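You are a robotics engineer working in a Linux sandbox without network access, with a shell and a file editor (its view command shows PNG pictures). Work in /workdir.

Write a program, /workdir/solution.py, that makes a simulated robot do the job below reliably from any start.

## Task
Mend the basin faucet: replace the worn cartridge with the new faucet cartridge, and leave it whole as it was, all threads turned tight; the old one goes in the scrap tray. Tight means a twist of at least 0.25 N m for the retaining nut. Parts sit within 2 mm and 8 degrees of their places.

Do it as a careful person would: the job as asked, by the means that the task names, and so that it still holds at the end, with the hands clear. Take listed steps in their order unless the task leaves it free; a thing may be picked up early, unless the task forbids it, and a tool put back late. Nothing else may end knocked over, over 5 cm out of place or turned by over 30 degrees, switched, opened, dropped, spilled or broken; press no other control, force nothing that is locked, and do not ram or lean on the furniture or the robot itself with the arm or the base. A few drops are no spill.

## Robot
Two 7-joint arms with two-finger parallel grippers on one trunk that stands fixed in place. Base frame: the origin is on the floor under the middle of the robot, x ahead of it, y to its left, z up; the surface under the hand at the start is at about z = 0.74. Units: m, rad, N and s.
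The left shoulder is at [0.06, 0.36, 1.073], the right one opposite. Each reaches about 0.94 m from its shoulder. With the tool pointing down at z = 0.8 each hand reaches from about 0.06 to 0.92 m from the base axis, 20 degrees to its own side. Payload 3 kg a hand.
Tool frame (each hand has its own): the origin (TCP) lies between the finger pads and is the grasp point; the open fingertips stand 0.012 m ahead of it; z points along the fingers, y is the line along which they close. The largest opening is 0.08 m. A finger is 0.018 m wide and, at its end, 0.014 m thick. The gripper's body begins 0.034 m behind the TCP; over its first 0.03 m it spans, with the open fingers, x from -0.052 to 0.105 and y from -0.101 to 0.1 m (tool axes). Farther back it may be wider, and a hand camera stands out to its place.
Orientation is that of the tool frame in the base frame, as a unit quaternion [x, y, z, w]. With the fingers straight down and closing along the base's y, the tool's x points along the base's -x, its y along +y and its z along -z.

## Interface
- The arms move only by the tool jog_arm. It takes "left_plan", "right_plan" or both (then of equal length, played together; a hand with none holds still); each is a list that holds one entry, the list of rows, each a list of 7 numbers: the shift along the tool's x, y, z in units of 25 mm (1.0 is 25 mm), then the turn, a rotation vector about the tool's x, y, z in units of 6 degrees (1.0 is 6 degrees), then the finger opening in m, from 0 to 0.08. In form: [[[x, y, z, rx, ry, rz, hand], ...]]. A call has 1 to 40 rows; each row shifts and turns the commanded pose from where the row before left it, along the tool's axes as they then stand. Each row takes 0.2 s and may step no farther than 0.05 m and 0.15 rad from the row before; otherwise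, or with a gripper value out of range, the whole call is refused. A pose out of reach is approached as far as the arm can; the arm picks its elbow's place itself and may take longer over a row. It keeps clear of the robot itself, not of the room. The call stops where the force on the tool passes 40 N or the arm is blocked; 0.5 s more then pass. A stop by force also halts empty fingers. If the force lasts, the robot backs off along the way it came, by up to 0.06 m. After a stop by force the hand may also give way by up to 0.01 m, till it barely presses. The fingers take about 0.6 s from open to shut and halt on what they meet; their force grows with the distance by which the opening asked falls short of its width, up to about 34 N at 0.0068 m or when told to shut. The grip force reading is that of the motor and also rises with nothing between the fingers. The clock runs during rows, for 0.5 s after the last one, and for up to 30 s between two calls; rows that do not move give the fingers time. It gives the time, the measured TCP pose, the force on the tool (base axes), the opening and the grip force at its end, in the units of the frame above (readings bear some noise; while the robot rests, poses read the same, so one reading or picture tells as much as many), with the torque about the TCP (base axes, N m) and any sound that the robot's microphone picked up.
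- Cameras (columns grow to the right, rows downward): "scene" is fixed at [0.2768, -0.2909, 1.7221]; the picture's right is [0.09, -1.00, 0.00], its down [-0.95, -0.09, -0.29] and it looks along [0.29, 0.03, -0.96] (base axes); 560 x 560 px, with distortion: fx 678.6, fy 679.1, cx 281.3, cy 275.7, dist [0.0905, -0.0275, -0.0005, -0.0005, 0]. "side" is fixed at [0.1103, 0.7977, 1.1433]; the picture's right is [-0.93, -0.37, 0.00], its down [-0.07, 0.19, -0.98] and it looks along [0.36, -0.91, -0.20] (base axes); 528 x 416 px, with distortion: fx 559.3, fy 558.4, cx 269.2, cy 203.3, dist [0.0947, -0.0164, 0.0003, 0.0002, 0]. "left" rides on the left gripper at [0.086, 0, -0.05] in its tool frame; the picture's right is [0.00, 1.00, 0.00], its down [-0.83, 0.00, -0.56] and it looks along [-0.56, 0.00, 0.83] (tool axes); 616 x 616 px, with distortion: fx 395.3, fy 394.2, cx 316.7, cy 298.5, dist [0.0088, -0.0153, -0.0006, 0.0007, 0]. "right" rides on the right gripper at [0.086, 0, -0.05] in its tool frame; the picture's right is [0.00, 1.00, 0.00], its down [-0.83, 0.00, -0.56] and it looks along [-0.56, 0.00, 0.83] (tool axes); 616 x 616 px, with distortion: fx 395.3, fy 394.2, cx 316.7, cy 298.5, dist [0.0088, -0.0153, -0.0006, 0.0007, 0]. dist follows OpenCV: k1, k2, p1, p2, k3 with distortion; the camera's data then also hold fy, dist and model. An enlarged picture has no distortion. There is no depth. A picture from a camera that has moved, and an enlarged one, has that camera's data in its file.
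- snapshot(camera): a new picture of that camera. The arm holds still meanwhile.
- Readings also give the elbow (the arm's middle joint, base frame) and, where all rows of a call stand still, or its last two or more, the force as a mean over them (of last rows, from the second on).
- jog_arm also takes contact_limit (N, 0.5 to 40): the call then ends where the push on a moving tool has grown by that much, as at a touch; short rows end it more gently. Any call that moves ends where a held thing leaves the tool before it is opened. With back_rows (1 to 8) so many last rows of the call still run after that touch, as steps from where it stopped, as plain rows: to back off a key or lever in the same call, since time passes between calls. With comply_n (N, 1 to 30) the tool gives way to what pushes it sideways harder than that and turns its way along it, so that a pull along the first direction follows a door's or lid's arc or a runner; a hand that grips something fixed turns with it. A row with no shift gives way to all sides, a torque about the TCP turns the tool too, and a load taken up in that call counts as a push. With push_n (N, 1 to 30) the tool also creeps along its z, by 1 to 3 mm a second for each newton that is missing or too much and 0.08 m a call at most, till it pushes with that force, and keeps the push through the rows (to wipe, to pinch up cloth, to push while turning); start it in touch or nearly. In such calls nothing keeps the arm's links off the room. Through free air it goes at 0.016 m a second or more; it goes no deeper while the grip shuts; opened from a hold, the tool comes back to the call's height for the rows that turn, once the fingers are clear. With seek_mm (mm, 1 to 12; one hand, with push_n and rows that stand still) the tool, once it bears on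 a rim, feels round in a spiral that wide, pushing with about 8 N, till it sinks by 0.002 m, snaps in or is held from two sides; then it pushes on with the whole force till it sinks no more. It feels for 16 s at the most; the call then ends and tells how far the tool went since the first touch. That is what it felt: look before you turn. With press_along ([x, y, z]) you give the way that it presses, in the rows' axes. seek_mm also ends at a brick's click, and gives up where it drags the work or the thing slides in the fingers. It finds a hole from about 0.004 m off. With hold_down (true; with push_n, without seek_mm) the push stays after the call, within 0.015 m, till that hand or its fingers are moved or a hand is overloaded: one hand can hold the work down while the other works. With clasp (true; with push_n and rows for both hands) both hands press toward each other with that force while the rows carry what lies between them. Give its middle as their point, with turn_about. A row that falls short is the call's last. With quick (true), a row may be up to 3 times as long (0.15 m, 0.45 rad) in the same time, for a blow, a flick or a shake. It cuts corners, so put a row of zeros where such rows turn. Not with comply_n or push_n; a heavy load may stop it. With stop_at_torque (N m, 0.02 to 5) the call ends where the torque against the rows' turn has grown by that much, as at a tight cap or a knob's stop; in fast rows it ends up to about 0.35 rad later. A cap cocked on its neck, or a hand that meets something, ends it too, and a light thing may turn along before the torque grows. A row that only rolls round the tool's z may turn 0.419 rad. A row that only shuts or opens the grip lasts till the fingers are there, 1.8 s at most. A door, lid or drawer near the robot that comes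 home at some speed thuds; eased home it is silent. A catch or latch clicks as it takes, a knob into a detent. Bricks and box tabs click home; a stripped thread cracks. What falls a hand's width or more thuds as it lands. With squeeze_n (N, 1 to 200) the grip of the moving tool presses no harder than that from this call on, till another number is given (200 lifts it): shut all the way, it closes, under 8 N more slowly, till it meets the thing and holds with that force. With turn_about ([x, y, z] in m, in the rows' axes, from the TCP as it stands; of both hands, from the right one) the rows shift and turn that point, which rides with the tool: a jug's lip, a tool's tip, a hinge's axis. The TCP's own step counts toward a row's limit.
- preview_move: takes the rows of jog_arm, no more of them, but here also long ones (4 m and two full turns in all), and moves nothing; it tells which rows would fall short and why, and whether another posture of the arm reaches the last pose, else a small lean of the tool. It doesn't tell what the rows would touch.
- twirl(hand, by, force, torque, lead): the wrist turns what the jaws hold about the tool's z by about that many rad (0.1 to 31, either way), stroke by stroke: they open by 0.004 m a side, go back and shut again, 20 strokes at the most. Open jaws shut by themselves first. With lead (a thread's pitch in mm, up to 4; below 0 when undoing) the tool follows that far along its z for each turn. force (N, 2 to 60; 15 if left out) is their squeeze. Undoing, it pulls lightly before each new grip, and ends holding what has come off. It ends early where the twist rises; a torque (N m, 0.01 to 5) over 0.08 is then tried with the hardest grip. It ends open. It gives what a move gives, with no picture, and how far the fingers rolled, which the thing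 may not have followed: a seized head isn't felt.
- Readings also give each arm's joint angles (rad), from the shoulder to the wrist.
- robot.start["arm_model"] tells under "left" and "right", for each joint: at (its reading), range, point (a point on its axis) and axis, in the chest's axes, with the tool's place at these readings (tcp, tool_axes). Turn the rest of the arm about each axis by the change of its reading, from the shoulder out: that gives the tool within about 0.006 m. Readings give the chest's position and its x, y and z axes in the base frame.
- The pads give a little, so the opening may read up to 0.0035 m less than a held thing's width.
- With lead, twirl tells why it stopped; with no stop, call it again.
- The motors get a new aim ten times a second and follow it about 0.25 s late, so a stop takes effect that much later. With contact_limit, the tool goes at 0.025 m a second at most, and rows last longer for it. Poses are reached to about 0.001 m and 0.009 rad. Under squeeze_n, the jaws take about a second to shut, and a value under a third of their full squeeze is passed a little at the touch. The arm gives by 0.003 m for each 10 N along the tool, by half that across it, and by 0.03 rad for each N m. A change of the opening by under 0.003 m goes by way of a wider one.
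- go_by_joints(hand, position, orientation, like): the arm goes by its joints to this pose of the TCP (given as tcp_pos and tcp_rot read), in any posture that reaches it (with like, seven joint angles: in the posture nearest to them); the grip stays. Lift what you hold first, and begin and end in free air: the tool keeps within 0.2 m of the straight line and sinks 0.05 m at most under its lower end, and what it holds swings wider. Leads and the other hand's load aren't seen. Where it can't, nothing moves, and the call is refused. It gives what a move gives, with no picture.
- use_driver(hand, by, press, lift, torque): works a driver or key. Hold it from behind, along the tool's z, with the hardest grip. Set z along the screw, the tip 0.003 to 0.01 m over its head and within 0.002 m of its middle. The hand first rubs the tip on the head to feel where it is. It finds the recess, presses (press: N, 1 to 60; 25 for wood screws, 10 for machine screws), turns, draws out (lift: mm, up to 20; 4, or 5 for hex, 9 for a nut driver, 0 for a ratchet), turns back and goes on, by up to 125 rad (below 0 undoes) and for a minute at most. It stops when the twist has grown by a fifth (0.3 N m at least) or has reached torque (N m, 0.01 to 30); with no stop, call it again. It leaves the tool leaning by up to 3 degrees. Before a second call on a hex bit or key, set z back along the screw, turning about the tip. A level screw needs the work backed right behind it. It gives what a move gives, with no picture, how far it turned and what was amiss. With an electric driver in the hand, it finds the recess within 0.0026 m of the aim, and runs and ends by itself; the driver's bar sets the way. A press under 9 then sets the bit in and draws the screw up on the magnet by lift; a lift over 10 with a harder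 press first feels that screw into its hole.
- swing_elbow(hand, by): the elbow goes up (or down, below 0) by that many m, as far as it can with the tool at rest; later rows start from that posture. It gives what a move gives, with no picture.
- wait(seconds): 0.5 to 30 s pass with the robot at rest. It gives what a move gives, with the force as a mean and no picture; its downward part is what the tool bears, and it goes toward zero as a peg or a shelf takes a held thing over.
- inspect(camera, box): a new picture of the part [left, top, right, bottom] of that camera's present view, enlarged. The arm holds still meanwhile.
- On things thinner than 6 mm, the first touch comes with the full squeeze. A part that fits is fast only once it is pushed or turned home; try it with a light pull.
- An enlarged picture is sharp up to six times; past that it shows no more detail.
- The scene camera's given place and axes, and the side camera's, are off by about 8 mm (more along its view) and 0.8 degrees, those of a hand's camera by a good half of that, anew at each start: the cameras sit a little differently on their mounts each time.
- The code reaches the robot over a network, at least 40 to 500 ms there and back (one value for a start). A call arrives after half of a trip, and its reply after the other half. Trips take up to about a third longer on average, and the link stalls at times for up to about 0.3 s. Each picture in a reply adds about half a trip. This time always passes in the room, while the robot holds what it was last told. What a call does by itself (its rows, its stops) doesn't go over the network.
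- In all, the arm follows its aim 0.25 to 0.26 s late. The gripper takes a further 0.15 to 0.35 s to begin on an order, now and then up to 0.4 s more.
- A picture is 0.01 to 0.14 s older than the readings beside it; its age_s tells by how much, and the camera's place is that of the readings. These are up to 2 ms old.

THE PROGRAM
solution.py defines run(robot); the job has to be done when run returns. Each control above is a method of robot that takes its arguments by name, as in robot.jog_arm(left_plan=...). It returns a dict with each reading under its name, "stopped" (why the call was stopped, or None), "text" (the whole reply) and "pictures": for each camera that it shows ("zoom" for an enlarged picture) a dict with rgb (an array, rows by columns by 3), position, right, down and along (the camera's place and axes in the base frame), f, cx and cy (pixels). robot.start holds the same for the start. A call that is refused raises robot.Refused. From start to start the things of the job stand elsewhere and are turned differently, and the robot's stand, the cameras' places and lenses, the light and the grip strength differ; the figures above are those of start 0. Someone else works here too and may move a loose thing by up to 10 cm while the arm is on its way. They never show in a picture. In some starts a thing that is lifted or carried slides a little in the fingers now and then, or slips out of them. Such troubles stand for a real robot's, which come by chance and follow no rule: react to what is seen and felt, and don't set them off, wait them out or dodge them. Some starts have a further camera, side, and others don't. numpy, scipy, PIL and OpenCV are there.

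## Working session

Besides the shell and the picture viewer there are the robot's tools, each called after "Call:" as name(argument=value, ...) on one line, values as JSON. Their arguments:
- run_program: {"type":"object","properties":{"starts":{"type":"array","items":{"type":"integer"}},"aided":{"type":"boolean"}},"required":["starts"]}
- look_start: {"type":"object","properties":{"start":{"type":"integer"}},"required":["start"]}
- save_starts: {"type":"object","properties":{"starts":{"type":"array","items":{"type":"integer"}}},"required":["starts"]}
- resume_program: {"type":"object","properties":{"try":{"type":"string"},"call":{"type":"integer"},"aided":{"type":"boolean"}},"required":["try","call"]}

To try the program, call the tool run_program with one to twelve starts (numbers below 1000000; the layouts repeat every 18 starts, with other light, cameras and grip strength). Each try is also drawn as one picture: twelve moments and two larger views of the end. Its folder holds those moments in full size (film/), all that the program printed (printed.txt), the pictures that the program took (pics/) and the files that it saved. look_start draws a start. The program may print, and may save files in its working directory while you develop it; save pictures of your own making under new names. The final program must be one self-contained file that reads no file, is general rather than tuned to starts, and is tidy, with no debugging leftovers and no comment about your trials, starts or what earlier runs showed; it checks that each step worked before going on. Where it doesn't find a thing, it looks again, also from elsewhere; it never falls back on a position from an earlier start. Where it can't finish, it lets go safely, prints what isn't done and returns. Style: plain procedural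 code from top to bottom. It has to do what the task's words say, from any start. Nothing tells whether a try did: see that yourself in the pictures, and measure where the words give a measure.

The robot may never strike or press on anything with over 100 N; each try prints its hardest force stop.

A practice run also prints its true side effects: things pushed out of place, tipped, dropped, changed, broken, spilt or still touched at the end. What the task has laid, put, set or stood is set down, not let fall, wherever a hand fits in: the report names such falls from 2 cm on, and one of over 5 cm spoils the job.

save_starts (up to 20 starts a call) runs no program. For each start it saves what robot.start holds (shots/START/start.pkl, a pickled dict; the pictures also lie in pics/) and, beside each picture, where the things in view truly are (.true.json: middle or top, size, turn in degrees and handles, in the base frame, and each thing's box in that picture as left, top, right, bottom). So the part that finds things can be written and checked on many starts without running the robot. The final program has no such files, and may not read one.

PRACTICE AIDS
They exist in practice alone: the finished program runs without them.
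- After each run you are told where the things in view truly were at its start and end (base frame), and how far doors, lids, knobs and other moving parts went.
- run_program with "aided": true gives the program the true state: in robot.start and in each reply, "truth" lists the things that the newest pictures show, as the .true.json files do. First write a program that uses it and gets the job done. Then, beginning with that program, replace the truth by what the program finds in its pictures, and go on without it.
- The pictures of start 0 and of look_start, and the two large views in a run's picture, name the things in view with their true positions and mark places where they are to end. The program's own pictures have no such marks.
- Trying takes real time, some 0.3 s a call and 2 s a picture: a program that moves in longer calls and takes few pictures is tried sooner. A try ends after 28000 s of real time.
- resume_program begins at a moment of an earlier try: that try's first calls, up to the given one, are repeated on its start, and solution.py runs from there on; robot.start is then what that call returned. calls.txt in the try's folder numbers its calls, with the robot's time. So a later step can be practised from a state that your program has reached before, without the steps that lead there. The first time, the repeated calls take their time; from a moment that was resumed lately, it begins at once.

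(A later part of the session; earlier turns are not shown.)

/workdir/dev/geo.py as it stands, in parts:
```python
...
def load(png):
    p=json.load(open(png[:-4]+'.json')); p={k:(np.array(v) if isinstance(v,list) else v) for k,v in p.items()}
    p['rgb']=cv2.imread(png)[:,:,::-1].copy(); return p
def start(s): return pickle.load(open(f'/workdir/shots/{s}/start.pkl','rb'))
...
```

```bash
cd /workdir && cat > /tmp/j.py <<'EOF'
import pickle,sys,numpy as np,glob,cv2
from scipy.spatial.transform import Rotation
np.set_printoptions(linewidth=220,suppress=True,precision=3)
m=pickle.load(open('shots/0/start.pkl','rb'))['arm_model']['right']
def fk(angles):
    R,o,P,A=np.eye(3),np.zeros(3),[],[]
    for p,a,c in zip(m['point'],m['axis'],np.array(angles)-m['at']):
        P.append(R@p+o); A.append(R@a); T=Rotation.from_rotvec(A[-1]*c).as_matrix(); R,o=T@R,T@(o-P[-1])+P[-1]
    return np.array(P)+[0,0,1.073],np.array(A)
rows=[]
for run in sorted(glob.glob('runs/04[379]_*')+glob.glob('runs/051_*')):
    C,J=pickle.load(open(run+'/calls.pkl','rb'))
    if J['hand']!='right': continue
    for i,(n,kw,r,st) in enumerate(C):
        if n=='jog_arm': rows.append((run[5:],i+1,r['right_joint angles'],'blocked (' in (r.get('stopped') or ''),J['faucet'].position))
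pickle.dump(rows,open('/tmp/arm.pkl','wb'))
ok=[]
for run,i,j,b,F in rows:
    P,A=fk(j); e=P[3]-F*[1,0,0]; w=P[4]-F*[1,0,0]
    if b: print(run,i,'elbow',e,'wrist',w,'ax6',A[5],'ax4',A[3])
    else: ok.append(np.r_[e,w,A[5]])
ok=np.array(ok); print(np.percentile(ok,[0,0.1,1,50,99,100],axis=0))
EOF
python /tmp/j.py
```

```text
047_start231 373 elbow [-0.413 -0.424  1.346] wrist [-0.225 -0.427  1.002] ax6 [-0.893 -0.347 -0.285] ax4 [0.205 0.973 0.104]
047_start231 374 elbow [-0.418 -0.427  1.349] wrist [-0.23  -0.427  1.004] ax6 [-0.91  -0.295 -0.292] ax4 [0.209 0.971 0.115]
047_start231 378 elbow [-0.439 -0.428  1.36 ] wrist [-0.237 -0.442  1.023] ax6 [-0.899 -0.297 -0.323] ax4 [0.245 0.963 0.109]
047_start231 379 elbow [-0.442 -0.427  1.361] wrist [-0.239 -0.442  1.026] ax6 [-0.906 -0.27  -0.327] ax4 [0.246 0.963 0.107]
047_start234 608 elbow [-0.456 -0.431  1.367] wrist [-0.14  -0.35   1.148] ax6 [-0.325  0.946  0.017] ax4 [-0.068  0.962  0.263]
047_start234 647 elbow [-0.391 -0.096  1.106] wrist [-0.128 -0.314  0.912] ax6 [ 0.102  0.62  -0.778] ax4 [-0.346  0.356 -0.868]
047_start234 650 elbow [-0.301 -0.194  1.107] wrist [ 0.    -0.401  0.963] ax6 [ 0.402  0.718 -0.568] ax4 [-0.141  0.42  -0.897]
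047_start234 653 elbow [-0.295 -0.203  1.104] wrist [ 0.001 -0.412  0.954] ax6 [ 0.423  0.726 -0.543] ax4 [-0.143  0.437 -0.888]
051_start260 161 elbow [-0.262 -0.207  1.181] wrist [-0.021 -0.417  0.953] ax6 [ 0.449  0.771 -0.451] ax4 [-0.095  0.678 -0.729]
051_start262 268 elbow [-0.363 -0.428  1.37 ] wrist [-0.231 -0.427  1.   ] ax6 [-0.412  0.911  0.004] ax4 [0.288 0.952 0.106]
051_start266 179 elbow [-0.545 -0.429  1.386] wrist [-0.256 -0.44   1.121] ax6 [0.53  0.727 0.436] ax4 [0.273 0.926 0.26 ]
051_start266 262 elbow [-0.195 -0.457  1.199] wrist [-0.212 -0.141  0.967] ax6 [-0.592 -0.609 -0.528] ax4 [-0.155  0.578  0.801]
051_start266 264 elbow [-0.244 -0.462  1.274] wrist [-0.216 -0.143  1.046] ax6 [-0.63  -0.559 -0.539] ax4 [-0.383  0.559  0.735]
051_start266 265 elbow [-0.247 -0.462  1.278] wrist [-0.219 -0.141  1.053] ax6 [-0.635 -0.553 -0.54 ] ax4 [-0.403  0.55   0.732]
051_start266 366 elbow [-0.318 -0.432  1.347] wrist [-0.267 -0.281  0.988] ax6 [0.729 0.659 0.183] ax4 [-0.196  0.913  0.357]
[[-0.821 -0.462  1.08  -0.432 -0.599  0.884 -0.978 -0.875 -0.838]
 [-0.735 -0.418  1.099 -0.361 -0.548  0.9   -0.971 -0.689 -0.796]
 [-0.598 -0.392  1.146 -0.283 -0.467  0.946 -0.802  0.012 -0.481]
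 [-0.373 -0.349  1.344 -0.088 -0.327  1.06  -0.061  0.993  0.   ]
 [-0.255 -0.059  1.396  0.061 -0.058  1.243  0.86   1.     0.359]
 [-0.162 -0.037  1.399  0.172  0.043  1.357  0.989  1.     0.565]]
```

View /workdir/start0/pics/000_side.png

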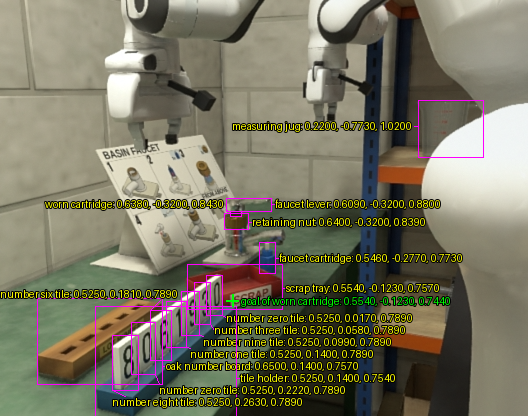

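```bash
cd /workdir && wc -l dev/p/*.py && cat dev/p/a_head.py dev/p/c_move.py
```

```text
  146 dev/p/a_head.py
  163 dev/p/b_cam.py
  154 dev/p/c_move.py
  167 dev/p/d_map.py
  119 dev/p/e_faucet.py
  466 dev/p/f_find.py
  407 dev/p/g_handle.py
  202 dev/p/h_job.py
 1824 total
"""Replaces the cartridge of a basin faucet with one hand, guided by that hand's camera."""
from contextlib import suppress
from itertools import product
from types import SimpleNamespace

import cv2
import numpy as np
from scipy.ndimage import gaussian_filter
from scipy.optimize import least_squares
from scipy.spatial import ConvexHull, KDTree
from scipy.spatial.transform import Rotation

UP = np.array([0.0, 0.0, 1.0])
FINGERTIP = 0.012
WRIST_RANGE, WRIST_LIMIT = 1.9, 2.7
ELBOW_ROOM = 0.035
DOT_GAP, DOT_RADIUS = 0.006, 0.00238
RED_LESS_BLUE = np.array([0.688, -0.231, -0.688])
DOT_NOISE = np.array([0.2, 0.2, 0.05, 0.05, 0.014, 0.014, 0.04]) / 1000
HUB_HEIGHT, HANDLE_WIDTH = 0.0247, 0.021
LEVER_SEAT, NUT_SEAT, CARTRIDGE_SEAT = 0.124, 0.087, 0.070
PLATE = np.array([(-0.048, -0.074, 0), (0.041, 0.074, 0.02)])
TRAY_FLOOR, TRAY_HEIGHT = 0.004, 0.035
UNDER_SPOUT = np.array([[(0.03, -0.013, 0), (0.127, 0.013, 0.05)]])
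CAMERA_PLACE = np.array([0.086, 0.0, -0.05])
HAND = [[(-0.024, -0.101, -0.06), (0.024, 0.101, -0.034)], [(-0.032, -0.104, -0.12), (0.032, 0.104, -0.06)],
        [(-0.053, -0.016, -0.085), (-0.03, 0.016, -0.045)], [(0.03, -0.016, -0.1), (0.112, 0.016, -0.06)],
        [(0.075, -0.016, -0.06), (0.1, 0.016, -0.05)], [(-0.06, -0.06, -0.22), (0.06, 0.06, -0.12)]]
LIKENESS, BORE_EDGE = 0.6, 0.15
THREAD_PITCH, THREAD_LENGTH = 0.0015, 0.0045
STROKE, TIGHT = np.radians(100), 0.5
FINGER_ROOM, TIP_ROOM, SQUEEZE = 0.022, 0.003, 0.008
PITCHES = np.arange(-10, 7) / 10
NUDGES = np.array([(0, 0), (0, 0), (1, 0), (-1, 0), (0, 0.8), (0, -0.8), (0, 0), (1.8, 0), (-1.8, 0)]) / 1000
CELL, MAP_SIZE = 0.004, 280


class GiveUp(Exception):
    """The job cannot go on."""


class Slipped(Exception):
    """The part has left the fingers."""


# ---------------------------------------------------------------- shapes
# A thing is a list of convex solids. Its origin is the middle of its foot, x points to its front, z up.

def turned_solid(*profile):
    """A round solid through the (radius, height) pairs."""
    angles = np.linspace(0, 2 * np.pi, 32, endpoint=False)
    return np.array([[r * np.cos(a), r * np.sin(a), z] for r, z in profile for a in angles])


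def drum(radius, bottom, top, bevel=0.0):
    return turned_solid((radius - bevel, bottom), (radius, bottom + bevel), (radius, top - bevel), (radius - bevel, top))


def block(xs, ys, zs, rise=0.0):
    return np.array([[x, y, z + rise * (x == xs[1])] for x in xs for y in ys for z in zs])


def lattice(xs, ys, zs):
    return np.stack(np.meshgrid(xs, ys, zs), -1).reshape(-1, 3)


def filling(low, high, spacing):
    """Points all through the box with these corners."""
    return lattice(*map(np.linspace, low, high, 2 + np.int32((high - low) / spacing)))


def skin(solid):
    """Points all over a solid."""
    points, faces = filling(solid.min(0), solid.max(0), 0.005), ConvexHull(solid).equations
    depth = (points @ faces[:, :3].T + faces[:, 3]).max(1)
    return np.vstack([solid, points[(depth < 1e-6) & (depth > -0.003)]])


def thing(name, solids, stances=(), least_shown=0.4, **more):
    """Stances are the ways it can rest on the table, each as a pitch and a roll."""
    more.setdefault("coloured_lying", more.get("coloured"))
    return SimpleNamespace(name=name, solids=solids, points=np.vstack([skin(solid) for solid in solids]),
                           stances=[Rotation.from_euler("YX", stance).as_matrix() for stance in stances],
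                           least_shown=least_shown, position=None, axes=np.eye(3), **more)


def make_things(job):
    job.faucet = thing("faucet", [
        block(*PLATE.T), block((-0.012, 0.012), (-0.093, 0.093), (0, 0.006)),
        drum(0.03, 0, 0.025), drum(0.026, 0, 0.084), drum(0.0215, 0.084, 0.093),
        block((0.02, 0.125), (-0.012, 0.012), (0.047, 0.076), 0.0135)])
    job.tray = thing("scrap tray", [
        block((-0.075, 0.075), (-0.06, 0.06), (0, TRAY_FLOOR)),
        *[block((-0.075, 0.075), (0.056 * side, 0.06 * side), (0, TRAY_HEIGHT)) for side in (-1, 1)],
        *[block((0.071 * side, 0.075 * side), (-0.06, 0.06), (0, TRAY_HEIGHT)) for side in (-1, 1)]],
        [(0, 0)], colour="red", coloured=[block((-0.075, 0.075), (-0.06, 0.06), (0, TRAY_HEIGHT))], pale=[],
        hold=0, middle=0.02, radius=0.07)
    hub = turned_solid((0.021, 0), (0.021, 0.016), (0.012, HUB_HEIGHT))
    handle = block((0.012, 0.082), (-HANDLE_WIDTH / 2, HANDLE_WIDTH / 2), (0.016, 0.022), 0.0095)
    not_mirroring = turned_solid((0.021, 0), (0.021, 0.016), (0.002, HUB_HEIGHT)) * [0.74, 1, 1]
    job.lever = thing(
        "lever", [hub, handle], [(-0.07, np.pi), (0.13, np.pi / 2), (0.13, -np.pi / 2)],
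        colour="other", coloured=[hub, handle], coloured_lying=[not_mirroring, handle], pale=[], least_shown=0.75,
        dots=[turned_solid((DOT_RADIUS, HUB_HEIGHT)) + [0, side * DOT_GAP / 2, 0] for side in (-1, 1)],
        seat=LEVER_SEAT, slack=0.004, hold=0.005, spare=0.01, sides=12, width=0.042, radius=0.021, middle=0.008)
    ring, standing_or_lying = [drum(0.027, 0, 0.024, 0.0005)], [(0, 0), (-np.pi / 2, 0)]
    job.nut = thing("nut", ring, standing_or_lying, colour="brass", coloured=ring, pale=[], seat=NUT_SEAT,
                    slack=0.0066, hold=0.018, spare=0.004, sides=36, width=0.054, radius=0.027, middle=0.012)
    body = [drum(0.0175, 0, 0.038, 0.0008), drum(0.012, 0.036, 0.05, 0.0008),
            block((0.015, 0.0205), (-0.003, 0.003), (0.016, 0.036))]
    stem = [block((-0.0045, 0.0045), (-0.0045, 0.0045), (0.05, 0.066))]
    job.old, job.new = [
        thing(name, body + stem, standing_or_lying, colour=colour, coloured=coloured, pale=pale, seat=CARTRIDGE_SEAT,
              slack=0.003, hold=0.0645, spare=0.002, sides=4, width=0.009, radius=0.0175, middle=0.024)
        for name, colour, coloured, pale in (("worn cartridge", "brown", body + stem, []),
                                            ("new cartridge", "blue", body, stem))]
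    job.parts = [job.lever, job.nut, job.old, job.new]


def placed(solids, position, axes):
    return [position + solid @ axes.T for solid in solids]


def heading(yaw):
    return np.array([np.cos(yaw), np.sin(yaw), 0.0])


def yaw_of(direction):
    return np.arctan2(direction[1], direction[0])


def wrap(angle):
    return (angle + np.pi) % (2 * np.pi) - np.pi


def turned(rotation_vector):
    return Rotation.from_rotvec(rotation_vector).as_matrix()


def turn_between(axes, other_axes):
    return Rotation.from_matrix(axes.T @ other_axes).as_rotvec()


def downward(yaw, pitch=0.0):
    """Tool axes: fingers down, the camera looking toward yaw. Pitch above 0 leans the fingers that way."""
    return Rotation.from_euler("ZY", [yaw, np.pi - pitch]).as_matrix()


# ---------------------------------------------------------------- moving

def reading(job, name):
    return np.array(job.last[job.hand + "_" + name])


def tool_pose(job):
    return reading(job, "tcp_pos"), Rotation.from_quat(reading(job, "tcp_rot")).as_matrix()


def use_hand(job, hand):
    job.hand = hand
    job.aim, job.aim_axes = tool_pose(job)
    job.opening = float(np.clip(reading(job, "grip_width"), 0, 0.08))


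def rows_between(start, start_axes, end, end_axes, opening, step, turn_step):
    """Rows along a straight line, eased in and out."""
    turn = turn_between(start_axes, end_axes)
    count = max(1, int(np.ceil(max(np.linalg.norm(end - start) / step, np.linalg.norm(turn) / turn_step))))
    shares = np.ones(count)
    if np.linalg.norm(end - start) > 0.012 and step > 0.006:
        shares = np.r_[0.4, np.ones(max(count - 1, 1)), 0.5, 0.15]
    rows, axes = [], start_axes
    for share in shares / shares.sum():
        rows.append([*(axes.T @ (end - start) * share / 0.025), *(turn * share / np.radians(6)), opening])
        axes = axes @ turned(turn * share)
    return rows


def roll_rows(angle, step, opening):
    count = max(1, int(np.ceil(abs(angle) / step)))
    return [[0, 0, 0, 0, 0, angle / count / np.radians(6), opening]] * count


def jog(job, rows, **options):
    """Plays rows and keeps track of the commanded pose; tells why they were stopped, or None."""
    for batch in np.array_split(np.array(rows, float), (len(rows) + 39) // 40):
        job.last = job.robot.jog_arm(**{job.hand + "_plan": [batch.tolist()]}, **options)
        for row in batch:
            job.aim = job.aim + job.aim_axes @ row[:3] * 0.025
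            job.aim_axes = job.aim_axes @ turned(row[3:6] * np.radians(6))
        position, axes = tool_pose(job)
        turn = turn_between(job.aim_axes, axes)
        astray = np.linalg.norm(position - job.aim) > 0.003 or np.linalg.norm(turn) > 0.025
        trust = 1 if job.last["stopped"] or astray else 0.3
        job.aim, job.aim_axes = job.aim + trust * (position - job.aim), job.aim_axes @ turned(trust * turn)
        if job.held and (reading(job, "grip_width") < job.opening + 0.0015 or "left the tool" in (job.last["stopped"] or "")):
            raise Slipped
        if job.last["stopped"]:
            return job.last["stopped"]
    return None


def move(job, *poses, step=0.035, turn_step=0.14, **options):
    """Straight lines through the poses, each (position, axes)."""
    rows, start, start_axes = [], job.aim, job.aim_axes
    for end, end_axes in poses:
        rows += rows_between(start, start_axes, end, end_axes, job.opening, step, turn_step)
        start, start_axes = end, end_axes
    return jog(job, rows, **options)


def shift(job, by, **options):
    return move(job, (job.aim + by, job.aim_axes), **options)


def settle(job, position, axes):
    """Goes to a pose near by, and again while the hand is found off it."""
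    for _ in range(3):
        move(job, (position, axes), step=0.005)
        now, now_axes = tool_pose(job)
        if np.linalg.norm((position - now)[:2]) < 0.0012 and np.linalg.norm(turn_between(now_axes, axes)) < 0.015:
            break


def set_fingers(job, opening):
    job.opening = opening
    jog(job, [[0, 0, 0, 0, 0, 0, opening]])
    return float(reading(job, "grip_width"))


def lower_to(job, z, force=4.0, step=0.003):
    """Goes straight down until something is touched or z is reached; tells whether it touched."""
    return bool(shift(job, UP * (z - job.aim[2]), step=step, contact_limit=force))


def shoulder(job, hand):
    start = job.robot.start
    return start["chest position"] + np.array(start["arm_model"][hand]["point"][1]) @ start["chest axes"]


def arm_at(job, angles):
    """How far the elbow stands out beyond the shoulder at these joint angles, and the tool's Jacobian."""
    model = job.robot.start["arm_model"][job.hand]
    rotation, offset, points, axes = np.eye(3), np.zeros(3), [], []
    for point, axis, change in zip(model["point"], model["axis"], angles - model["at"]):
        points.append(rotation @ point + offset)
        axes.append(rotation @ axis)
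        turn = turned(axes[-1] * change)
        rotation, offset = turn @ rotation, turn @ (offset - points[-1]) + points[-1]
    levers = np.cross(axes, rotation @ model["tcp"] + offset - points)
    chest = np.array(job.robot.start["chest axes"])
    return (points[3][1] - points[0][1]) * np.sign(points[0][1]), np.hstack([levers @ chest, axes @ chest]).T


def elbow_swing(job, angles, poses):
    """How far the arm may stand out on its way through the poses: farther where it is twisted or at a joint's end."""
    low, high = np.transpose(job.robot.start["arm_model"][job.hand]["range"])
    start, start_axes, way = job.aim, job.aim_axes, [angles]
    for end, end_axes in poses:
        change = np.r_[end - start, start_axes @ turn_between(start_axes, end_axes)]
        count = 1 + int(np.linalg.norm(change[:3]) / 0.025 + np.linalg.norm(change[3:]) / 0.15)
        for _ in range(count):
            way.append(way[-1] + np.linalg.pinv(arm_at(job, way[-1])[1], 0.01) @ change / count)
        start, start_axes = end, end_axes
    overrun = max((way - high).max(), (low - way).max())
    return max(arm_at(job, angles)[0] + 0.06 * max(abs(angles[0]) - 0.8, 0) for angles in way) \
        + (0.15 + 0.1 * overrun) * (overrun > 0)


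def keep_elbow_in(job, poses):
    """In free air: shifts the elbow so that on the coming way it keeps off what stands beside the robot."""
    now = reading(job, "joint angles")
    best = elbow_swing(job, now, poses), now
    if best[0] <= ELBOW_ROOM:
        return
    for side in (-1, 1):
        angles = now
        for _ in range(9):
            idle = np.linalg.svd(arm_at(job, angles)[1])[2][-1]
            angles = angles + 0.12 * side * np.sign(idle[0]) * idle
            swing = max(elbow_swing(job, angles, poses), ELBOW_ROOM - 0.012)
            if swing < best[0] - 0.002:
                best = swing, angles
    if best[1] is not now:
        with suppress(job.robot.Refused):
            job.last = job.robot.go_by_joints(hand=job.hand, position=job.aim.tolist(), like=best[1].tolist(),
                                              orientation=Rotation.from_matrix(job.aim_axes).as_quat().tolist())
        job.aim, job.aim_axes = tool_pose(job)


def glide(job, *poses):
    """A move through free air. With a part in hand it is slow and ends at a touch. Tells why it stopped, or None."""
    keep_elbow_in(job, [*poses, (poses[-1][0] - 0.04 * UP, poses[-1][1])])
    return move(job, *poses, step=0.015, contact_limit=8) if job.held else move(job, *poses)


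def fly(job, *poses):
    stopped = glide(job, *poses)
    if stopped:
        raise GiveUp("the arm was stopped on its way: " + stopped)
```

```bash
cd /workdir && cat dev/p/g_handle.py
```

```text
# ---------------------------------------------------------------- taking a part

def wrist_yaws(job, step=np.radians(10)):
    return job.neutral + np.arange(-WRIST_RANGE, WRIST_RANGE + 1e-6, step)


def wrist_turn(job, yaw):
    return abs(wrap(yaw - job.neutral))


def tilt_of(axes):
    return np.arccos(np.clip(axes[2, 2], -1, 1))


def back_yaw(axes):
    """The way that a hand's camera looks, or the way from a part's front to its back."""
    return yaw_of(np.cross(UP, axes[:, 1] * np.sign(axes[2, 2] + 1e-9)))


def stroke_start(job, sense):
    """The hand's yaw at the start of a stroke on the nut; sense is 1 to do it up and -1 to undo it."""
    room = WRIST_RANGE - STROKE / 2
    return job.neutral + np.clip(wrap(job.yaw - job.neutral), -room, room) + sense * STROKE / 2


def fitting_axes(job, part, axes_in_hand):
    """How the hand must be turned to put the part on the faucet, or None if it can't be."""
    axes = job.faucet.axes @ axes_in_hand.T
    if part is job.nut:
        axes = turned(UP * (stroke_start(job, 1) - back_yaw(axes))) @ axes
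    upright = tilt_of(-axes) < (0.06 if part is job.nut else 0.15)
    return axes if upright and wrist_turn(job, back_yaw(axes)) < WRIST_RANGE + 0.01 else None


def unrest(job, part, axes):
    """How badly a part comes to rest if let go so: below 1 it will stand, at 1 it lies flat, above 2 it will not."""
    tilt = tilt_of(axes)
    if tilt < 0.7 * np.arctan2(part.radius, part.middle):
        return tilt
    height = part.middle * axes[2, 2] - (part.points @ axes[2]).min()
    return 1 + min(8 * abs(tilt - np.pi / 2), 1.2) + 0.5 * abs(np.sin(2 * tilt)) + 30 * max(height - part.radius, 0) \
        + 2 * abs(axes[2, 0]) * (part is job.lever)


def grip_places(job, part):
    """Where the fingers can go on a part as it stands or lies: a point, how much higher, the width, the hand's yaws."""
    axis, both_ways = part.axes[:, 2], np.array([0, np.pi])
    point, length = part.position + part.hold * axis, part.points[:, 2].max()
    spare = part.spare if axis[2] > 0.6 else 0.004
    if np.hypot(*axis[:2]) < (0.6 if part.sides == 4 else 0.17):
        if part is job.nut:
            point = middle_of(part) + UP * (part.hold - part.middle)
        places = [(point, spare, part.width, back_yaw(part.axes) + np.arange(part.sides) * 2 * np.pi / part.sides)]
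    else:
        places = [(point if part is job.lever else middle_of(part), spare, 2 * part.radius, yaw_of(axis) + both_ways)]
    if abs(axis[2]) < 0.17:
        over_bore = 0.02 * UP * (part is job.nut)
        places += [(part.position + axis * length / 2 + over_bore, 0.002, length, yaw_of(axis) + np.pi / 2 + both_ways)] \
            * (part is not job.lever)
    elif part is job.lever:
        places += [(part.position + part.axes @ on_handle, 0.002 if axis[2] > 0 else 0.01, HANDLE_WIDTH,
                    yaw_of(part.axes[:, 0]) + both_ways) for on_handle in ((0.04, 0, 0.023), (0.068, 0, 0.027))]
    return places


def grip_cost(job, part, width, yaw, pitch):
    """Low for a hand that is at ease and can put the part on the faucet, or at least stand it up."""
    axes = downward(yaw, pitch)
    cost = 0.2 * abs(pitch) + 0.01 * wrist_turn(job, yaw) + max(wrist_turn(job, yaw) - WRIST_RANGE, 0)
    cost += 0.4 * sum(np.linalg.norm(turn_between(axes, other)) < 0.35 for other in job.failed_grips)
    if part is job.old:
        return cost + 0.5 * (width > 2 * part.radius)
    fitting = fitting_axes(job, part, axes.T @ part.axes) if width == part.width else None
    cost += 1 if fitting is None else 0.05 * abs(wrap(back_yaw(fitting) - job.yaw)) + tilt_of(-fitting)
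    return cost + min(unrest(job, part, downward(yaw, later) @ axes.T @ part.axes) for later in PITCHES)


def grip_options(job, part, point, spare, width, yaws):
    """Ways to grip a part at one place. A leaning hand may come in sideways and grip short of the middle."""
    level, hand = part_points(part, part.position, part.axes)[:, 2].min(), hand_points(width)
    off_middle = np.linalg.norm((point - middle_of(part))[:2])
    for yaw, pitch in product(yaws, PITCHES):
        axes, back = downward(yaw, pitch), -np.sign(pitch) * heading(yaw)
        least_rise = max(level + 0.0015 - point[2] - (hand @ axes[2]).min(), 0)
        most_rise = spare + 0.007 * abs(pitch)
        if least_rise > most_rise or wrist_turn(job, yaw) > WRIST_LIMIT:
            continue
        cost, approaches = grip_cost(job, part, width, yaw, pitch) + 2 * off_middle, [(0, 0 * UP)]
        if abs(pitch) > 0.25:
            approaches += [(short * width / 2, 0.014 * UP + 0.06 * back) for short in (0, 0.3, 0.55)]
        for (short, way), rise, room in product(approaches, np.linspace(least_rise, most_rise, 3), (FINGER_ROOM, 0.011)):
            yield SimpleNamespace(cost=cost + 10 * rise + 40 * short + 0.3 * way.any() + 30 * (FINGER_ROOM - room),
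                                  point=point + rise * UP + short * back, axes=axes, width=width,
                                  opening=min(width + room, 0.08), way=way)


def grip_room(job, part, option, around):
    """How near the hand comes to something on its way to that grip; none if the part can't come out that way."""
    own = part_points(part, part.position, part.axes)
    if gap(UNDER_SPOUT, (own + option.way - job.faucet.position) @ job.faucet.axes) == 0:
        return 0
    boxes = hand_boxes(option.width + 0.009, option.opening)
    offsets = [share * option.way for share in (0, 0.25, 0.5, 0.75) if option.way.any()] \
        + [option.way + height * UP for height in np.arange(0, 0.1, 0.008)]
    room = 0.004
    for (points, weight), offset in product(((own, 4 if part.sides == 4 else 1.3), (around, 1)), offsets):
        room = room and min(room, weight * gap(boxes, (points - option.point - offset) @ option.axes))
    return room


def brushing(part, others, way):
    """How much a part brushes against other things when it is moved that way."""
    own = part_points(part, part.position, part.axes)
    return sum((others.query(own + share * way)[0] < 0.003).mean() for share in np.linspace(0.25, 1, 7))


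def choose_grip(job, part):
    around, best = surroundings(job, part), (np.inf, None)
    others = KDTree(around)
    options = [option for place in grip_places(job, part) for option in grip_options(job, part, *place)]
    for option in sorted(options, key=lambda option: option.cost):
        if option.cost < best[0]:
            room = grip_room(job, part, option, around)
            cost = option.cost + 400 * (0.004 - room)
            if room > 0.0005 and cost < best[0]:
                cost += 30 * brushing(part, others, option.way) if option.way.any() else 0
                if cost < best[0] and reachable(job, option.point, option.axes):
                    best = cost, option
    return best[1]


def tried_before(job, places):
    """A cost for places that the present part was already meant to go to."""
    return sum(0.3 * (np.linalg.norm(places - place, axis=-1) < 0.05) for place in job.tried_places)


def drag_ways(job, part, around):
    """Ways along which a part may be drawn, each with a cost that grows with contacts and falls with the room gained."""
    others, plan = KDTree(around), KDTree(around[:, :2])
    for yaw, length in product(np.arange(16) * np.pi / 8, (0.03, 0.06, 0.09)):
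        way = length * heading(yaw)
        end = (middle_of(part) + way)[:2]
        if map_value(job, job.edge_distance, end) > 0.05:
            room = min(plan.query(end)[0], 0.07)
            yield 2 * length + 3 * brushing(part, others, way) - 10 * room + tried_before(job, end), way


def choose_drag(job, part):
    """The hand's pose with the shut fingers on top of a part, and the way to draw it."""
    own, around, boxes = part_points(part, part.position, part.axes), surroundings(job, part), hand_boxes(0, 0)
    around = around[around[:, 2] > own[:, 2].min() + 0.005]
    tops = own[own[:, 2] > own[:, 2].max() - 0.004]
    tops = tops[np.unique(np.round(tops[:, :2] / 0.012), axis=0, return_index=True)[1]]
    ways, best = sorted(drag_ways(job, part, around), key=lambda way: way[0]), (np.inf,)
    holds = [(0.2 * abs(pitch) + 0.03 * wrist_turn(job, yaw) + 15 * np.linalg.norm((top - middle_of(part))[:2]),
              top - downward(yaw, pitch) @ [-0.009 * np.sign(pitch), 0, FINGERTIP], downward(yaw, pitch))
             for top, yaw, pitch in product(tops, wrist_yaws(job, 0.3), (-1, -0.7, -0.35, 0, 0.5))]
    for cost, point, axes in sorted(holds, key=lambda hold: hold[0]):
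        def free(way):
            return all(gap(boxes, (around - point - share * way) @ axes) > 0.003 for share in np.linspace(0, 1, 7))

        if ways and cost + ways[0][0] < best[0] and free(0.06 * UP):
            way_cost, way = next((option for option in ways if free(option[1])), (np.inf, None))
            if cost + way_cost < best[0] and reachable(job, point, axes):
                best = cost + way_cost, point, axes, way
    if len(best) == 1:
        raise GiveUp("the fingers can't get at the " + part.name)
    return best[1:]


def drag(job, part):
    """Sets the shut fingers on a part that they can't get round, and draws it to where there is more room."""
    point, axes, way = choose_drag(job, part)
    job.tried_places.append((middle_of(part) + way)[:2])
    job.opening = 0
    if travel(job, point + 0.035 * UP, axes):
        lower_to(job, point[2] - 0.012, force=3, step=0.002)
        shift(job, way, step=0.004, push_n=5, press_along=(-UP @ axes).tolist())
        shift(job, 0.035 * UP, step=0.005, contact_limit=12)


def note_held(job, part):
    position, axes = tool_pose(job)
    job.held, job.in_hand = part, (axes.T @ (part.position - position), axes.T @ part.axes)


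def grips(job, width):
    return abs(reading(job, "grip_width") - width) < 0.0045


def grip(job, width):
    """Squeezes something that wide with full force, but no farther, so that it can't be shot from the fingers."""
    opening = job.opening
    set_fingers(job, width - SQUEEZE)
    if grips(job, width):
        return True
    set_fingers(job, opening)
    return False


def come_down(job, point, axes):
    """Lowers the open fingers round a part; tells whether they got there."""
    settle(job, np.r_[point[:2], job.aim[2]], axes)
    if lower_to(job, point[2], force=5, step=0.004):
        there = job.aim[2] < point[2] + 0.002
        shift(job, UP * (0.001 if there else 0.02))
        return there
    return True


def take_loose(job, part):
    chosen = choose_grip(job, part)
    if not chosen or len(job.failed_grips) >= 3:
        job.failed_grips.clear()
        drag(job, part)
        return False
    job.opening = chosen.opening
    middle, axis = middle_of(part), part.axes[:, 2]
    there = travel(job, chosen.point + chosen.way + 0.035 * UP, chosen.axes) and check_place(job, part)
    if part.axes[:, 2] @ axis < 0:
        return False
    job.failed_grips.append(chosen.axes)
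    point = chosen.point + middle_of(part) - middle
    if not (there and come_down(job, point + chosen.way, chosen.axes)):
        return False
    way_out = job.aim, job.aim_axes
    if chosen.way.any():
        shift(job, -chosen.way, step=0.004, contact_limit=5)
    gripped = grip(job, chosen.width)
    if gripped:
        job.failed_grips.clear()
        position, axes = tool_pose(job)
        part.position = part.position - axes[:, 1] * ((point - position) @ axes[:, 1])
        if chosen.width == job.new.width:
            part.axes = turned(UP * wrap(4 * (back_yaw(axes) - back_yaw(part.axes))) / 4) @ part.axes
        check_place(job, part)
        note_held(job, part)
    if chosen.way.any():
        move(job, way_out, step=0.004, contact_limit=12)
    return gripped


def take_from_faucet(job, part):
    axes = downward(stroke_start(job, -1) if part is job.nut else back_yaw(part.axes))
    point = part.position + part.hold * UP
    job.opening = part.width + FINGER_ROOM
    if not travel(job, point + 0.03 * UP, axes):
        return False
    keep_elbow_in(job, [(point, axes), *[(point, downward(stroke_start(job, 1)))] * (part is job.nut)])
    if not come_down(job, point, axes):
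        return False
    if part is job.nut:
        undo_nut(job)
    if not grip(job, part.width):
        return False
    part.position = tool_pose(job)[0] - part.hold * UP
    note_held(job, part)
    return True


def lift(job):
    """Raises the held part straight up till it is clear of what it stood on or in; tells whether it came."""
    room = clearance(job, height_map(job, 0), part_points(job.held, *job.in_hand), job.aim, job.aim_axes)
    return not shift(job, UP * max(0.014 - room, 0.005), step=0.005)


def carry(job, goal, axes):
    """Takes the held part to just above the goal, higher after each bump; tells whether it could be measured there."""
    for margin in (0.018, 0.035, 0.06, 0.1):
        stopped = glide(job, *route(job, goal, axes, margin))
        if stopped:
            shift(job, 0.01 * UP, step=0.003, contact_limit=12)
        measured = measure_held(job)
        if not stopped:
            return measured
    raise GiveUp("the " + job.held.name + " kept bumping into something")


def release_opening(job):
    return min(float(reading(job, "grip_width")) + FINGER_ROOM, 0.08)


def release(job):
    part, job.held = job.held, None
    part.position, part.axes = held_pose(job)
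    set_fingers(job, release_opening(job))
    shift(job, -0.045 * job.aim_axes[:, 2], step=0.01)


# ---------------------------------------------------------------- setting a part down

def parking_places(job, part):
    """Free places for a part and the hand around it, best first, as rows of cost, x, y and the hand's yaw."""
    scrap = footprint(job, placed([drum(0.035, 0, 0.075)], job.tray.position, np.eye(3)))
    heights = np.maximum(height_map(job, 0.012, without=[part]), scrap)
    hold = max(part.hold, FINGERTIP)
    body = part_points(part, -UP * hold, np.eye(3)) * [1, -1, -1]
    points = np.vstack([hand_points(part.width + FINGER_ROOM), body])
    spots = job.faucet.position + lattice(*[np.arange(-0.32, 0.321, 0.008)] * 2, [0])
    offsets, edge = spots - job.faucet.position, map_value(job, job.edge_distance, spots)
    costs = (np.linalg.norm(offsets, axis=1) + 5 * np.maximum(offsets @ job.outward - 0.1, 0)
             + 2 * np.maximum(0.07 - edge, 0) + 5 * np.maximum(offsets @ heading(job.yaw) + 0.03, 0))
    usable = (map_value(job, heights, spots) == 0) & (edge > 0.038) & (costs < 0.6)
    spots, costs = spots[usable], costs[usable]
    places = []
    for yaw in wrist_yaws(job):
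        world = spots[:, None] + UP * hold + points @ downward(yaw).T
        free = (world[..., 2] - job.table - map_value(job, heights, world) > -0.001).all(1)
        free &= (map_value(job, job.edge_distance, world[:, -len(body):]) > 0.005).all(1)
        places += [(cost + 0.015 * (yaw - job.neutral) ** 2, *spot[:2], yaw)
                   for cost, spot in zip(costs[free], spots[free])]
    if not places:
        raise GiveUp("no room was found for the " + part.name)
    return np.array(sorted(places))


def leave_room_for_nut(job, places):
    """The lever's parking places, each weighed with the best place that it leaves for the nut."""
    places, nuts = places[:3000], parking_places(job, job.nut)[:3000]
    across = np.c_[-np.sin(nuts[:, 3]), np.cos(nuts[:, 3])]
    nut_and_fingers = nuts[:, None, 1:3] + [[-0.045], [0], [0.045]] * across[:, None]
    for place in places:
        handle = -heading(place[3])[:2]
        offsets = nut_and_fingers - place[1:3]
        gaps = np.linalg.norm(offsets - np.clip(offsets @ handle, 0, 0.08)[..., None] * handle, axis=2)
        place[0] += nuts[(gaps > [0.048, 0.066, 0.048]).all(1), 0].min(initial=1.0)
    return places[np.argsort(places[:, 0])]


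def righting_yaw(job, axes):
    """The hand's yaw for the next quarter turn of a part that lies so, or None if it will stand."""
    if axes[2, 2] > 0.6:
        return None
    if axes[2, 2] > -0.7:
        return yaw_of(-axes[:, 2])
    return min(yaw_of(axes[:, 1]) + np.array([0, np.pi]), key=lambda yaw: wrist_turn(job, yaw))


def choose_set_down(job, places, level):
    """The hand's pose that stands the held part at one of the places, or lays it where it can be stood up next."""
    part, options = job.held, []
    hand, body = hand_points(release_opening(job)), part_points(part, *job.in_hand)
    points = np.vstack([hand, body])
    for pitch in PITCHES:
        lowest = (points @ downward(0, pitch)[2]).min()
        fall = (body @ downward(0, pitch)[2]).min() - lowest
        rest = abs(pitch) if part is job.old else unrest(job, part, downward(0, pitch) @ job.in_hand[1])
        for yaw in wrist_yaws(job) if fall < 0.012 else ():
            axes = downward(yaw, pitch)
            part_axes, middle = axes @ job.in_hand[1], axes @ middle_of(part, job.in_hand)
            next_yaw = None if part is job.old else righting_yaw(job, part_axes)
            turns = np.abs(wrap((yaw if part is job.nut else back_yaw(part_axes)) - places[:, 3]))
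            costs = places[:, 0] + rest + 10 * fall + 0.1 * (turns if next_yaw is None else wrist_turn(job, next_yaw))
            options += [(cost, np.r_[place[1:3] - middle[:2], level - lowest], axes, place, next_yaw)
                        for cost, place in zip(costs, places)]
    heights = height_map(job, 0.007)
    for _, position, axes, place, next_yaw in sorted(options, key=lambda option: option[0]):
        if next_yaw is not None:
            next_grip = np.r_[place[1:3], level + 0.025], downward(next_yaw, 0.5)
            if not wrist_has_room(job, *next_grip) or clearance(job, heights, hand, *next_grip) < 0:
                continue
        if clearance(job, heights, points, position, axes) > -0.001 and reachable(job, position, axes):
            return position, axes
    raise GiveUp("no way was found to set the " + job.held.name + " down")


def set_down(job, level):
    """Lowers the held part till it stands or the hand all but does, and lets go of it; tells whether it got so low."""
    hand_down, part_down = [level - (points @ job.aim_axes[2]).min()
                            for points in (hand_points(release_opening(job)), part_points(job.held, *job.in_hand))]
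    hand_down += TIP_ROOM
    touched = lower_to(job, max(hand_down, part_down - 0.015), step=0.002)
    if job.aim[2] > part_down + 0.018 or not touched and job.aim[2] > hand_down + 0.002:
        shift(job, 0.02 * UP, step=0.005)
        return False
    if job.held is job.lever and held_pose(job)[1][2, 0] < -0.2:
        lower_to(job, hand_down, force=14, step=0.002)
    release(job)
    return True


def park(job):
    places = parking_places(job, job.held)
    if job.held is job.lever and on_axis(job, job.nut) and shows_dots(job.lever):
        places = leave_room_for_nut(job, places)
    places = places[np.unique(np.round(places[:, 1:3] / 0.02), axis=0, return_index=True)[1]]
    places[:, 0] += tried_before(job, places[:, 1:3])
    for _ in range(6):
        before = job.in_hand[1]
        position, axes = choose_set_down(job, places, job.table)
        carry(job, position, axes)
        if np.linalg.norm(turn_between(before, job.in_hand[1])) < 0.1:
            if set_down(job, job.table):
                job.tried_places.append(position[:2])
                return
            places = places[np.linalg.norm(places[:, 1:3] - position[:2], axis=1) > 0.05]
    raise GiveUp("the " + job.held.name + " could not be set down")


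def put_in_tray(job):
    position, axes = choose_set_down(job, np.array([[0, *job.tray.position[:2], job.yaw]]), job.table + TRAY_FLOOR)
    carry(job, position + 0.045 * UP, axes)
    if not (check_place(job, job.tray) and set_down(job, job.table + TRAY_FLOOR)):
        park(job)
        find(job, job.tray)
```

```bash
cd /workdir && cat dev/p/h_job.py
```

```text
# ---------------------------------------------------------------- the nut's thread

def stroke(job, sense, step, **options):
    """Grips the nut and turns it; gives how far the hand turned and why it stopped."""
    before = tool_pose(job)[1]
    stopped = jog(job, [[0] * 7] * (not job.held) + roll_rows(sense * STROKE, step, 0), **options)
    job.held, job.opening = None, 0
    return abs(turn_between(before, tool_pose(job)[1])[2]), stopped


def swing_back(job, sense, rise):
    """Opens the fingers and takes them round to the start of the next stroke."""
    job.opening, axes = job.nut.width + 0.012, downward(stroke_start(job, sense))
    jog(job, [[0] * 6 + [job.opening]] + roll_rows(turn_between(job.aim_axes, axes)[2], 0.3, job.opening))
    settle(job, job.faucet.position + UP * (NUT_SEAT + job.nut.hold + rise), axes)


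def undo_nut(job):
    """Unscrews the nut till it follows a pull. Near the thread's end, where it may stick, it is turned gently."""
    rise = job.nut.position[2] - job.table - NUT_SEAT
    for _ in range(20):
        angle, _ = stroke(job, -1, 0.135, stop_at_torque=0.3) if rise > THREAD_LENGTH - 0.001 else stroke(job, -1, 0.3)
        rise = min(rise + angle / (2 * np.pi) * THREAD_PITCH, max(rise, THREAD_LENGTH))
        if rise > THREAD_LENGTH - 0.0005 and grips(job, job.nut.width):
            before = tool_pose(job)[0]
            shift(job, 0.009 * UP, step=0.0012, contact_limit=15)
            if tool_pose(job)[0][2] > before[2] + 0.006:
                return
        swing_back(job, -1, rise)
    raise GiveUp("the nut would not come off")


def do_up_nut(job):
    """Screws the held nut down till a fresh grip can't turn it farther; tells whether it got so tight."""
    rise, resisted = THREAD_LENGTH, False
    for count in range(20):
        angle, stopped = stroke(job, 1, 0.135, stop_at_torque=TIGHT, **({} if count else {"push_n": 5}))
        rise = max(rise - angle / (2 * np.pi) * THREAD_PITCH, 0)
        tight = resisted and "torque" in (stopped or "") and angle < 0.3
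        resisted = "torque" in (stopped or "")
        if tight:
            break
        swing_back(job, 1, rise)
    set_fingers(job, job.nut.width + FINGER_ROOM)
    shift(job, 0.03 * UP, step=0.01)
    job.nut.position = job.faucet.position + UP * (NUT_SEAT + rise)
    return tight


# ---------------------------------------------------------------- putting a part on the faucet

def lower_into_place(job, lenient):
    """Lowers the held part onto its seat. Where it catches, it is raised a little and tried beside."""
    part = job.held
    seat_point = job.faucet.position + UP * part.seat
    for count, nudge in enumerate(NUDGES):
        if count % 3 == 0:
            axes = fitting_axes(job, part, job.in_hand[1])
            if axes is None:
                return False
            if count and not lift(job):
                return False
            sits_well = carry(job, seat_point - axes @ job.in_hand[0], axes) \
                and job.in_hand[0][2] < part.hold + part.spare + 0.005
            if not sits_well and not lenient:
                return False
        axes = fitting_axes(job, part, job.in_hand[1])
        if axes is None:
            return False
        goal = seat_point + axes @ (np.r_[nudge, 0] - job.in_hand[0] * [1, 0, 1])
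        settle(job, np.r_[goal[:2], job.aim[2]], axes)
        lower_to(job, goal[2] - 0.003, force=3.5, step=0.0016)
        if tool_pose(job)[0][2] - goal[2] < part.slack:
            return True
        shift(job, 0.004 * UP, step=0.002)
    return False


def press_lever_home(job):
    """Presses the held lever onto the stem; tells whether it then withstands a light pull."""
    shift(job, -0.008 * UP, step=0.001, contact_limit=14)
    fast = bool(shift(job, 0.005 * UP, step=0.0006, contact_limit=2.5))
    shift(job, -0.012 * UP, step=0.001, contact_limit=14)
    return fast


def put_on_faucet(job):
    part = job.held
    job.fast = False
    job.fittings += 1
    if not grips(job, part.width) or not lower_into_place(job, lenient=job.fittings > 2):
        (park if lift(job) else release)(job)
    elif part is job.nut:
        job.fast = do_up_nut(job)
    else:
        job.fast = part is job.new or press_lever_home(job)
        release(job)


# ---------------------------------------------------------------- the job

def locate(job, part):
    """Finds a part that the hand has just let go of or lost. One that escaped a grip may lean on something."""
    last_seen = np.r_[part.position[:2], job.table], part.axes
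    if not (over_faucet(job, part) and find_on_faucet(job, part)):
        part.position, part.axes = last_seen
        find(job, part)
        if len(job.failed_grips) == 2 and part is not job.lever:
            find_perched(job, part, middle_of(part) + 0.03 * UP)


def bring(job, part, put, arrived):
    """Takes a part and puts it somewhere, then looks where it is; again till it has arrived."""
    job.failed_grips, job.tried_places, job.fittings, job.fast = [], [], 0, False
    for _ in range(20):
        try:
            if (take_from_faucet if on_axis(job, part) else take_loose)(job, part):
                (put if lift(job) else release)(job)
        except Slipped:
            job.held = None
            part.position, part.axes = held_pose(job)
            set_fingers(job, min(job.opening + SQUEEZE + FINGER_ROOM, 0.08))
            shift(job, 0.02 * UP, step=0.01, contact_limit=12)
        locate(job, part)
        if arrived(job, part):
            return
    raise GiveUp("the " + part.name + " could not be brought to its place")


def is_parked(job, part):
    return part.position[2] < job.table + 0.03 and tilt_of(part.axes) < 0.1 and not in_tray(job, part.position)


def is_scrapped(job, part):
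    return part.position[2] < job.table + 0.03 and in_tray(job, middle_of(part))


def is_fitted(job, part):
    fitted = job.fast and on_axis(job, part) and abs(part.position[2] - job.table - part.seat) < 0.0016 \
        and (part is not job.lever or abs(wrap(back_yaw(part.axes) - job.yaw)) < 0.12)
    if fitted:
        seat(job, part)
    return fitted


def look_over_the_work(job):
    find_faucet(job)
    views = measure_faucet(job) + survey(job)
    learn_table_colour(job, views[-2:])
    map_table(job, views)
    for view in views[-2:]:
        spot(job, job.new, view)
        if spot(job, job.tray, view):
            take_off_map(job, job.tray)
    find(job, job.tray)
    take_off_map(job, job.tray)
    find(job, job.new)


def mend_faucet(job):
    look_over_the_work(job)
    for part in (job.lever, job.nut):
        bring(job, part, park, is_parked)
        job.to_do.pop(0)
    find(job, job.tray)
    bring(job, job.old, put_in_tray, is_scrapped)
    job.to_do.pop(0)
    for part in (job.new, job.nut, job.lever):
        find(job, part)
        bring(job, part, put_on_faucet, is_fitted)
        job.to_do.pop(0)


def stand_clear(job):
    """Sets down what the hand may still hold, opens it and takes it away."""
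    troubles = GiveUp, Slipped, job.robot.Refused
    with suppress(*troubles):
        if job.held and lift(job):
            park(job)
    with suppress(*troubles):
        if job.held:
            lower_to(job, job.table, force=5, step=0.004)
    job.held = None
    with suppress(*troubles):
        set_fingers(job, 0.08)
        fly(job, (np.r_[job.aim[:2], max(job.aim[2], job.table + 0.28)], job.aim_axes))


def run(robot):
    job = SimpleNamespace(robot=robot, last=robot.start, mount=np.zeros(6), table=0.74, held=None, to_do=[
        "take the lever off", "take the nut off", "put the worn cartridge in the scrap tray",
        "put the new cartridge in", "screw the nut tight", "press the lever on"])
    make_things(job)
    use_hand(job, "right")
    try:
        mend_faucet(job)
    except (GiveUp, Slipped, robot.Refused) as why:
        print("Stopped:", repr(why))
        print("Not done:", "; ".join(job.to_do))
    stand_clear(job)
```

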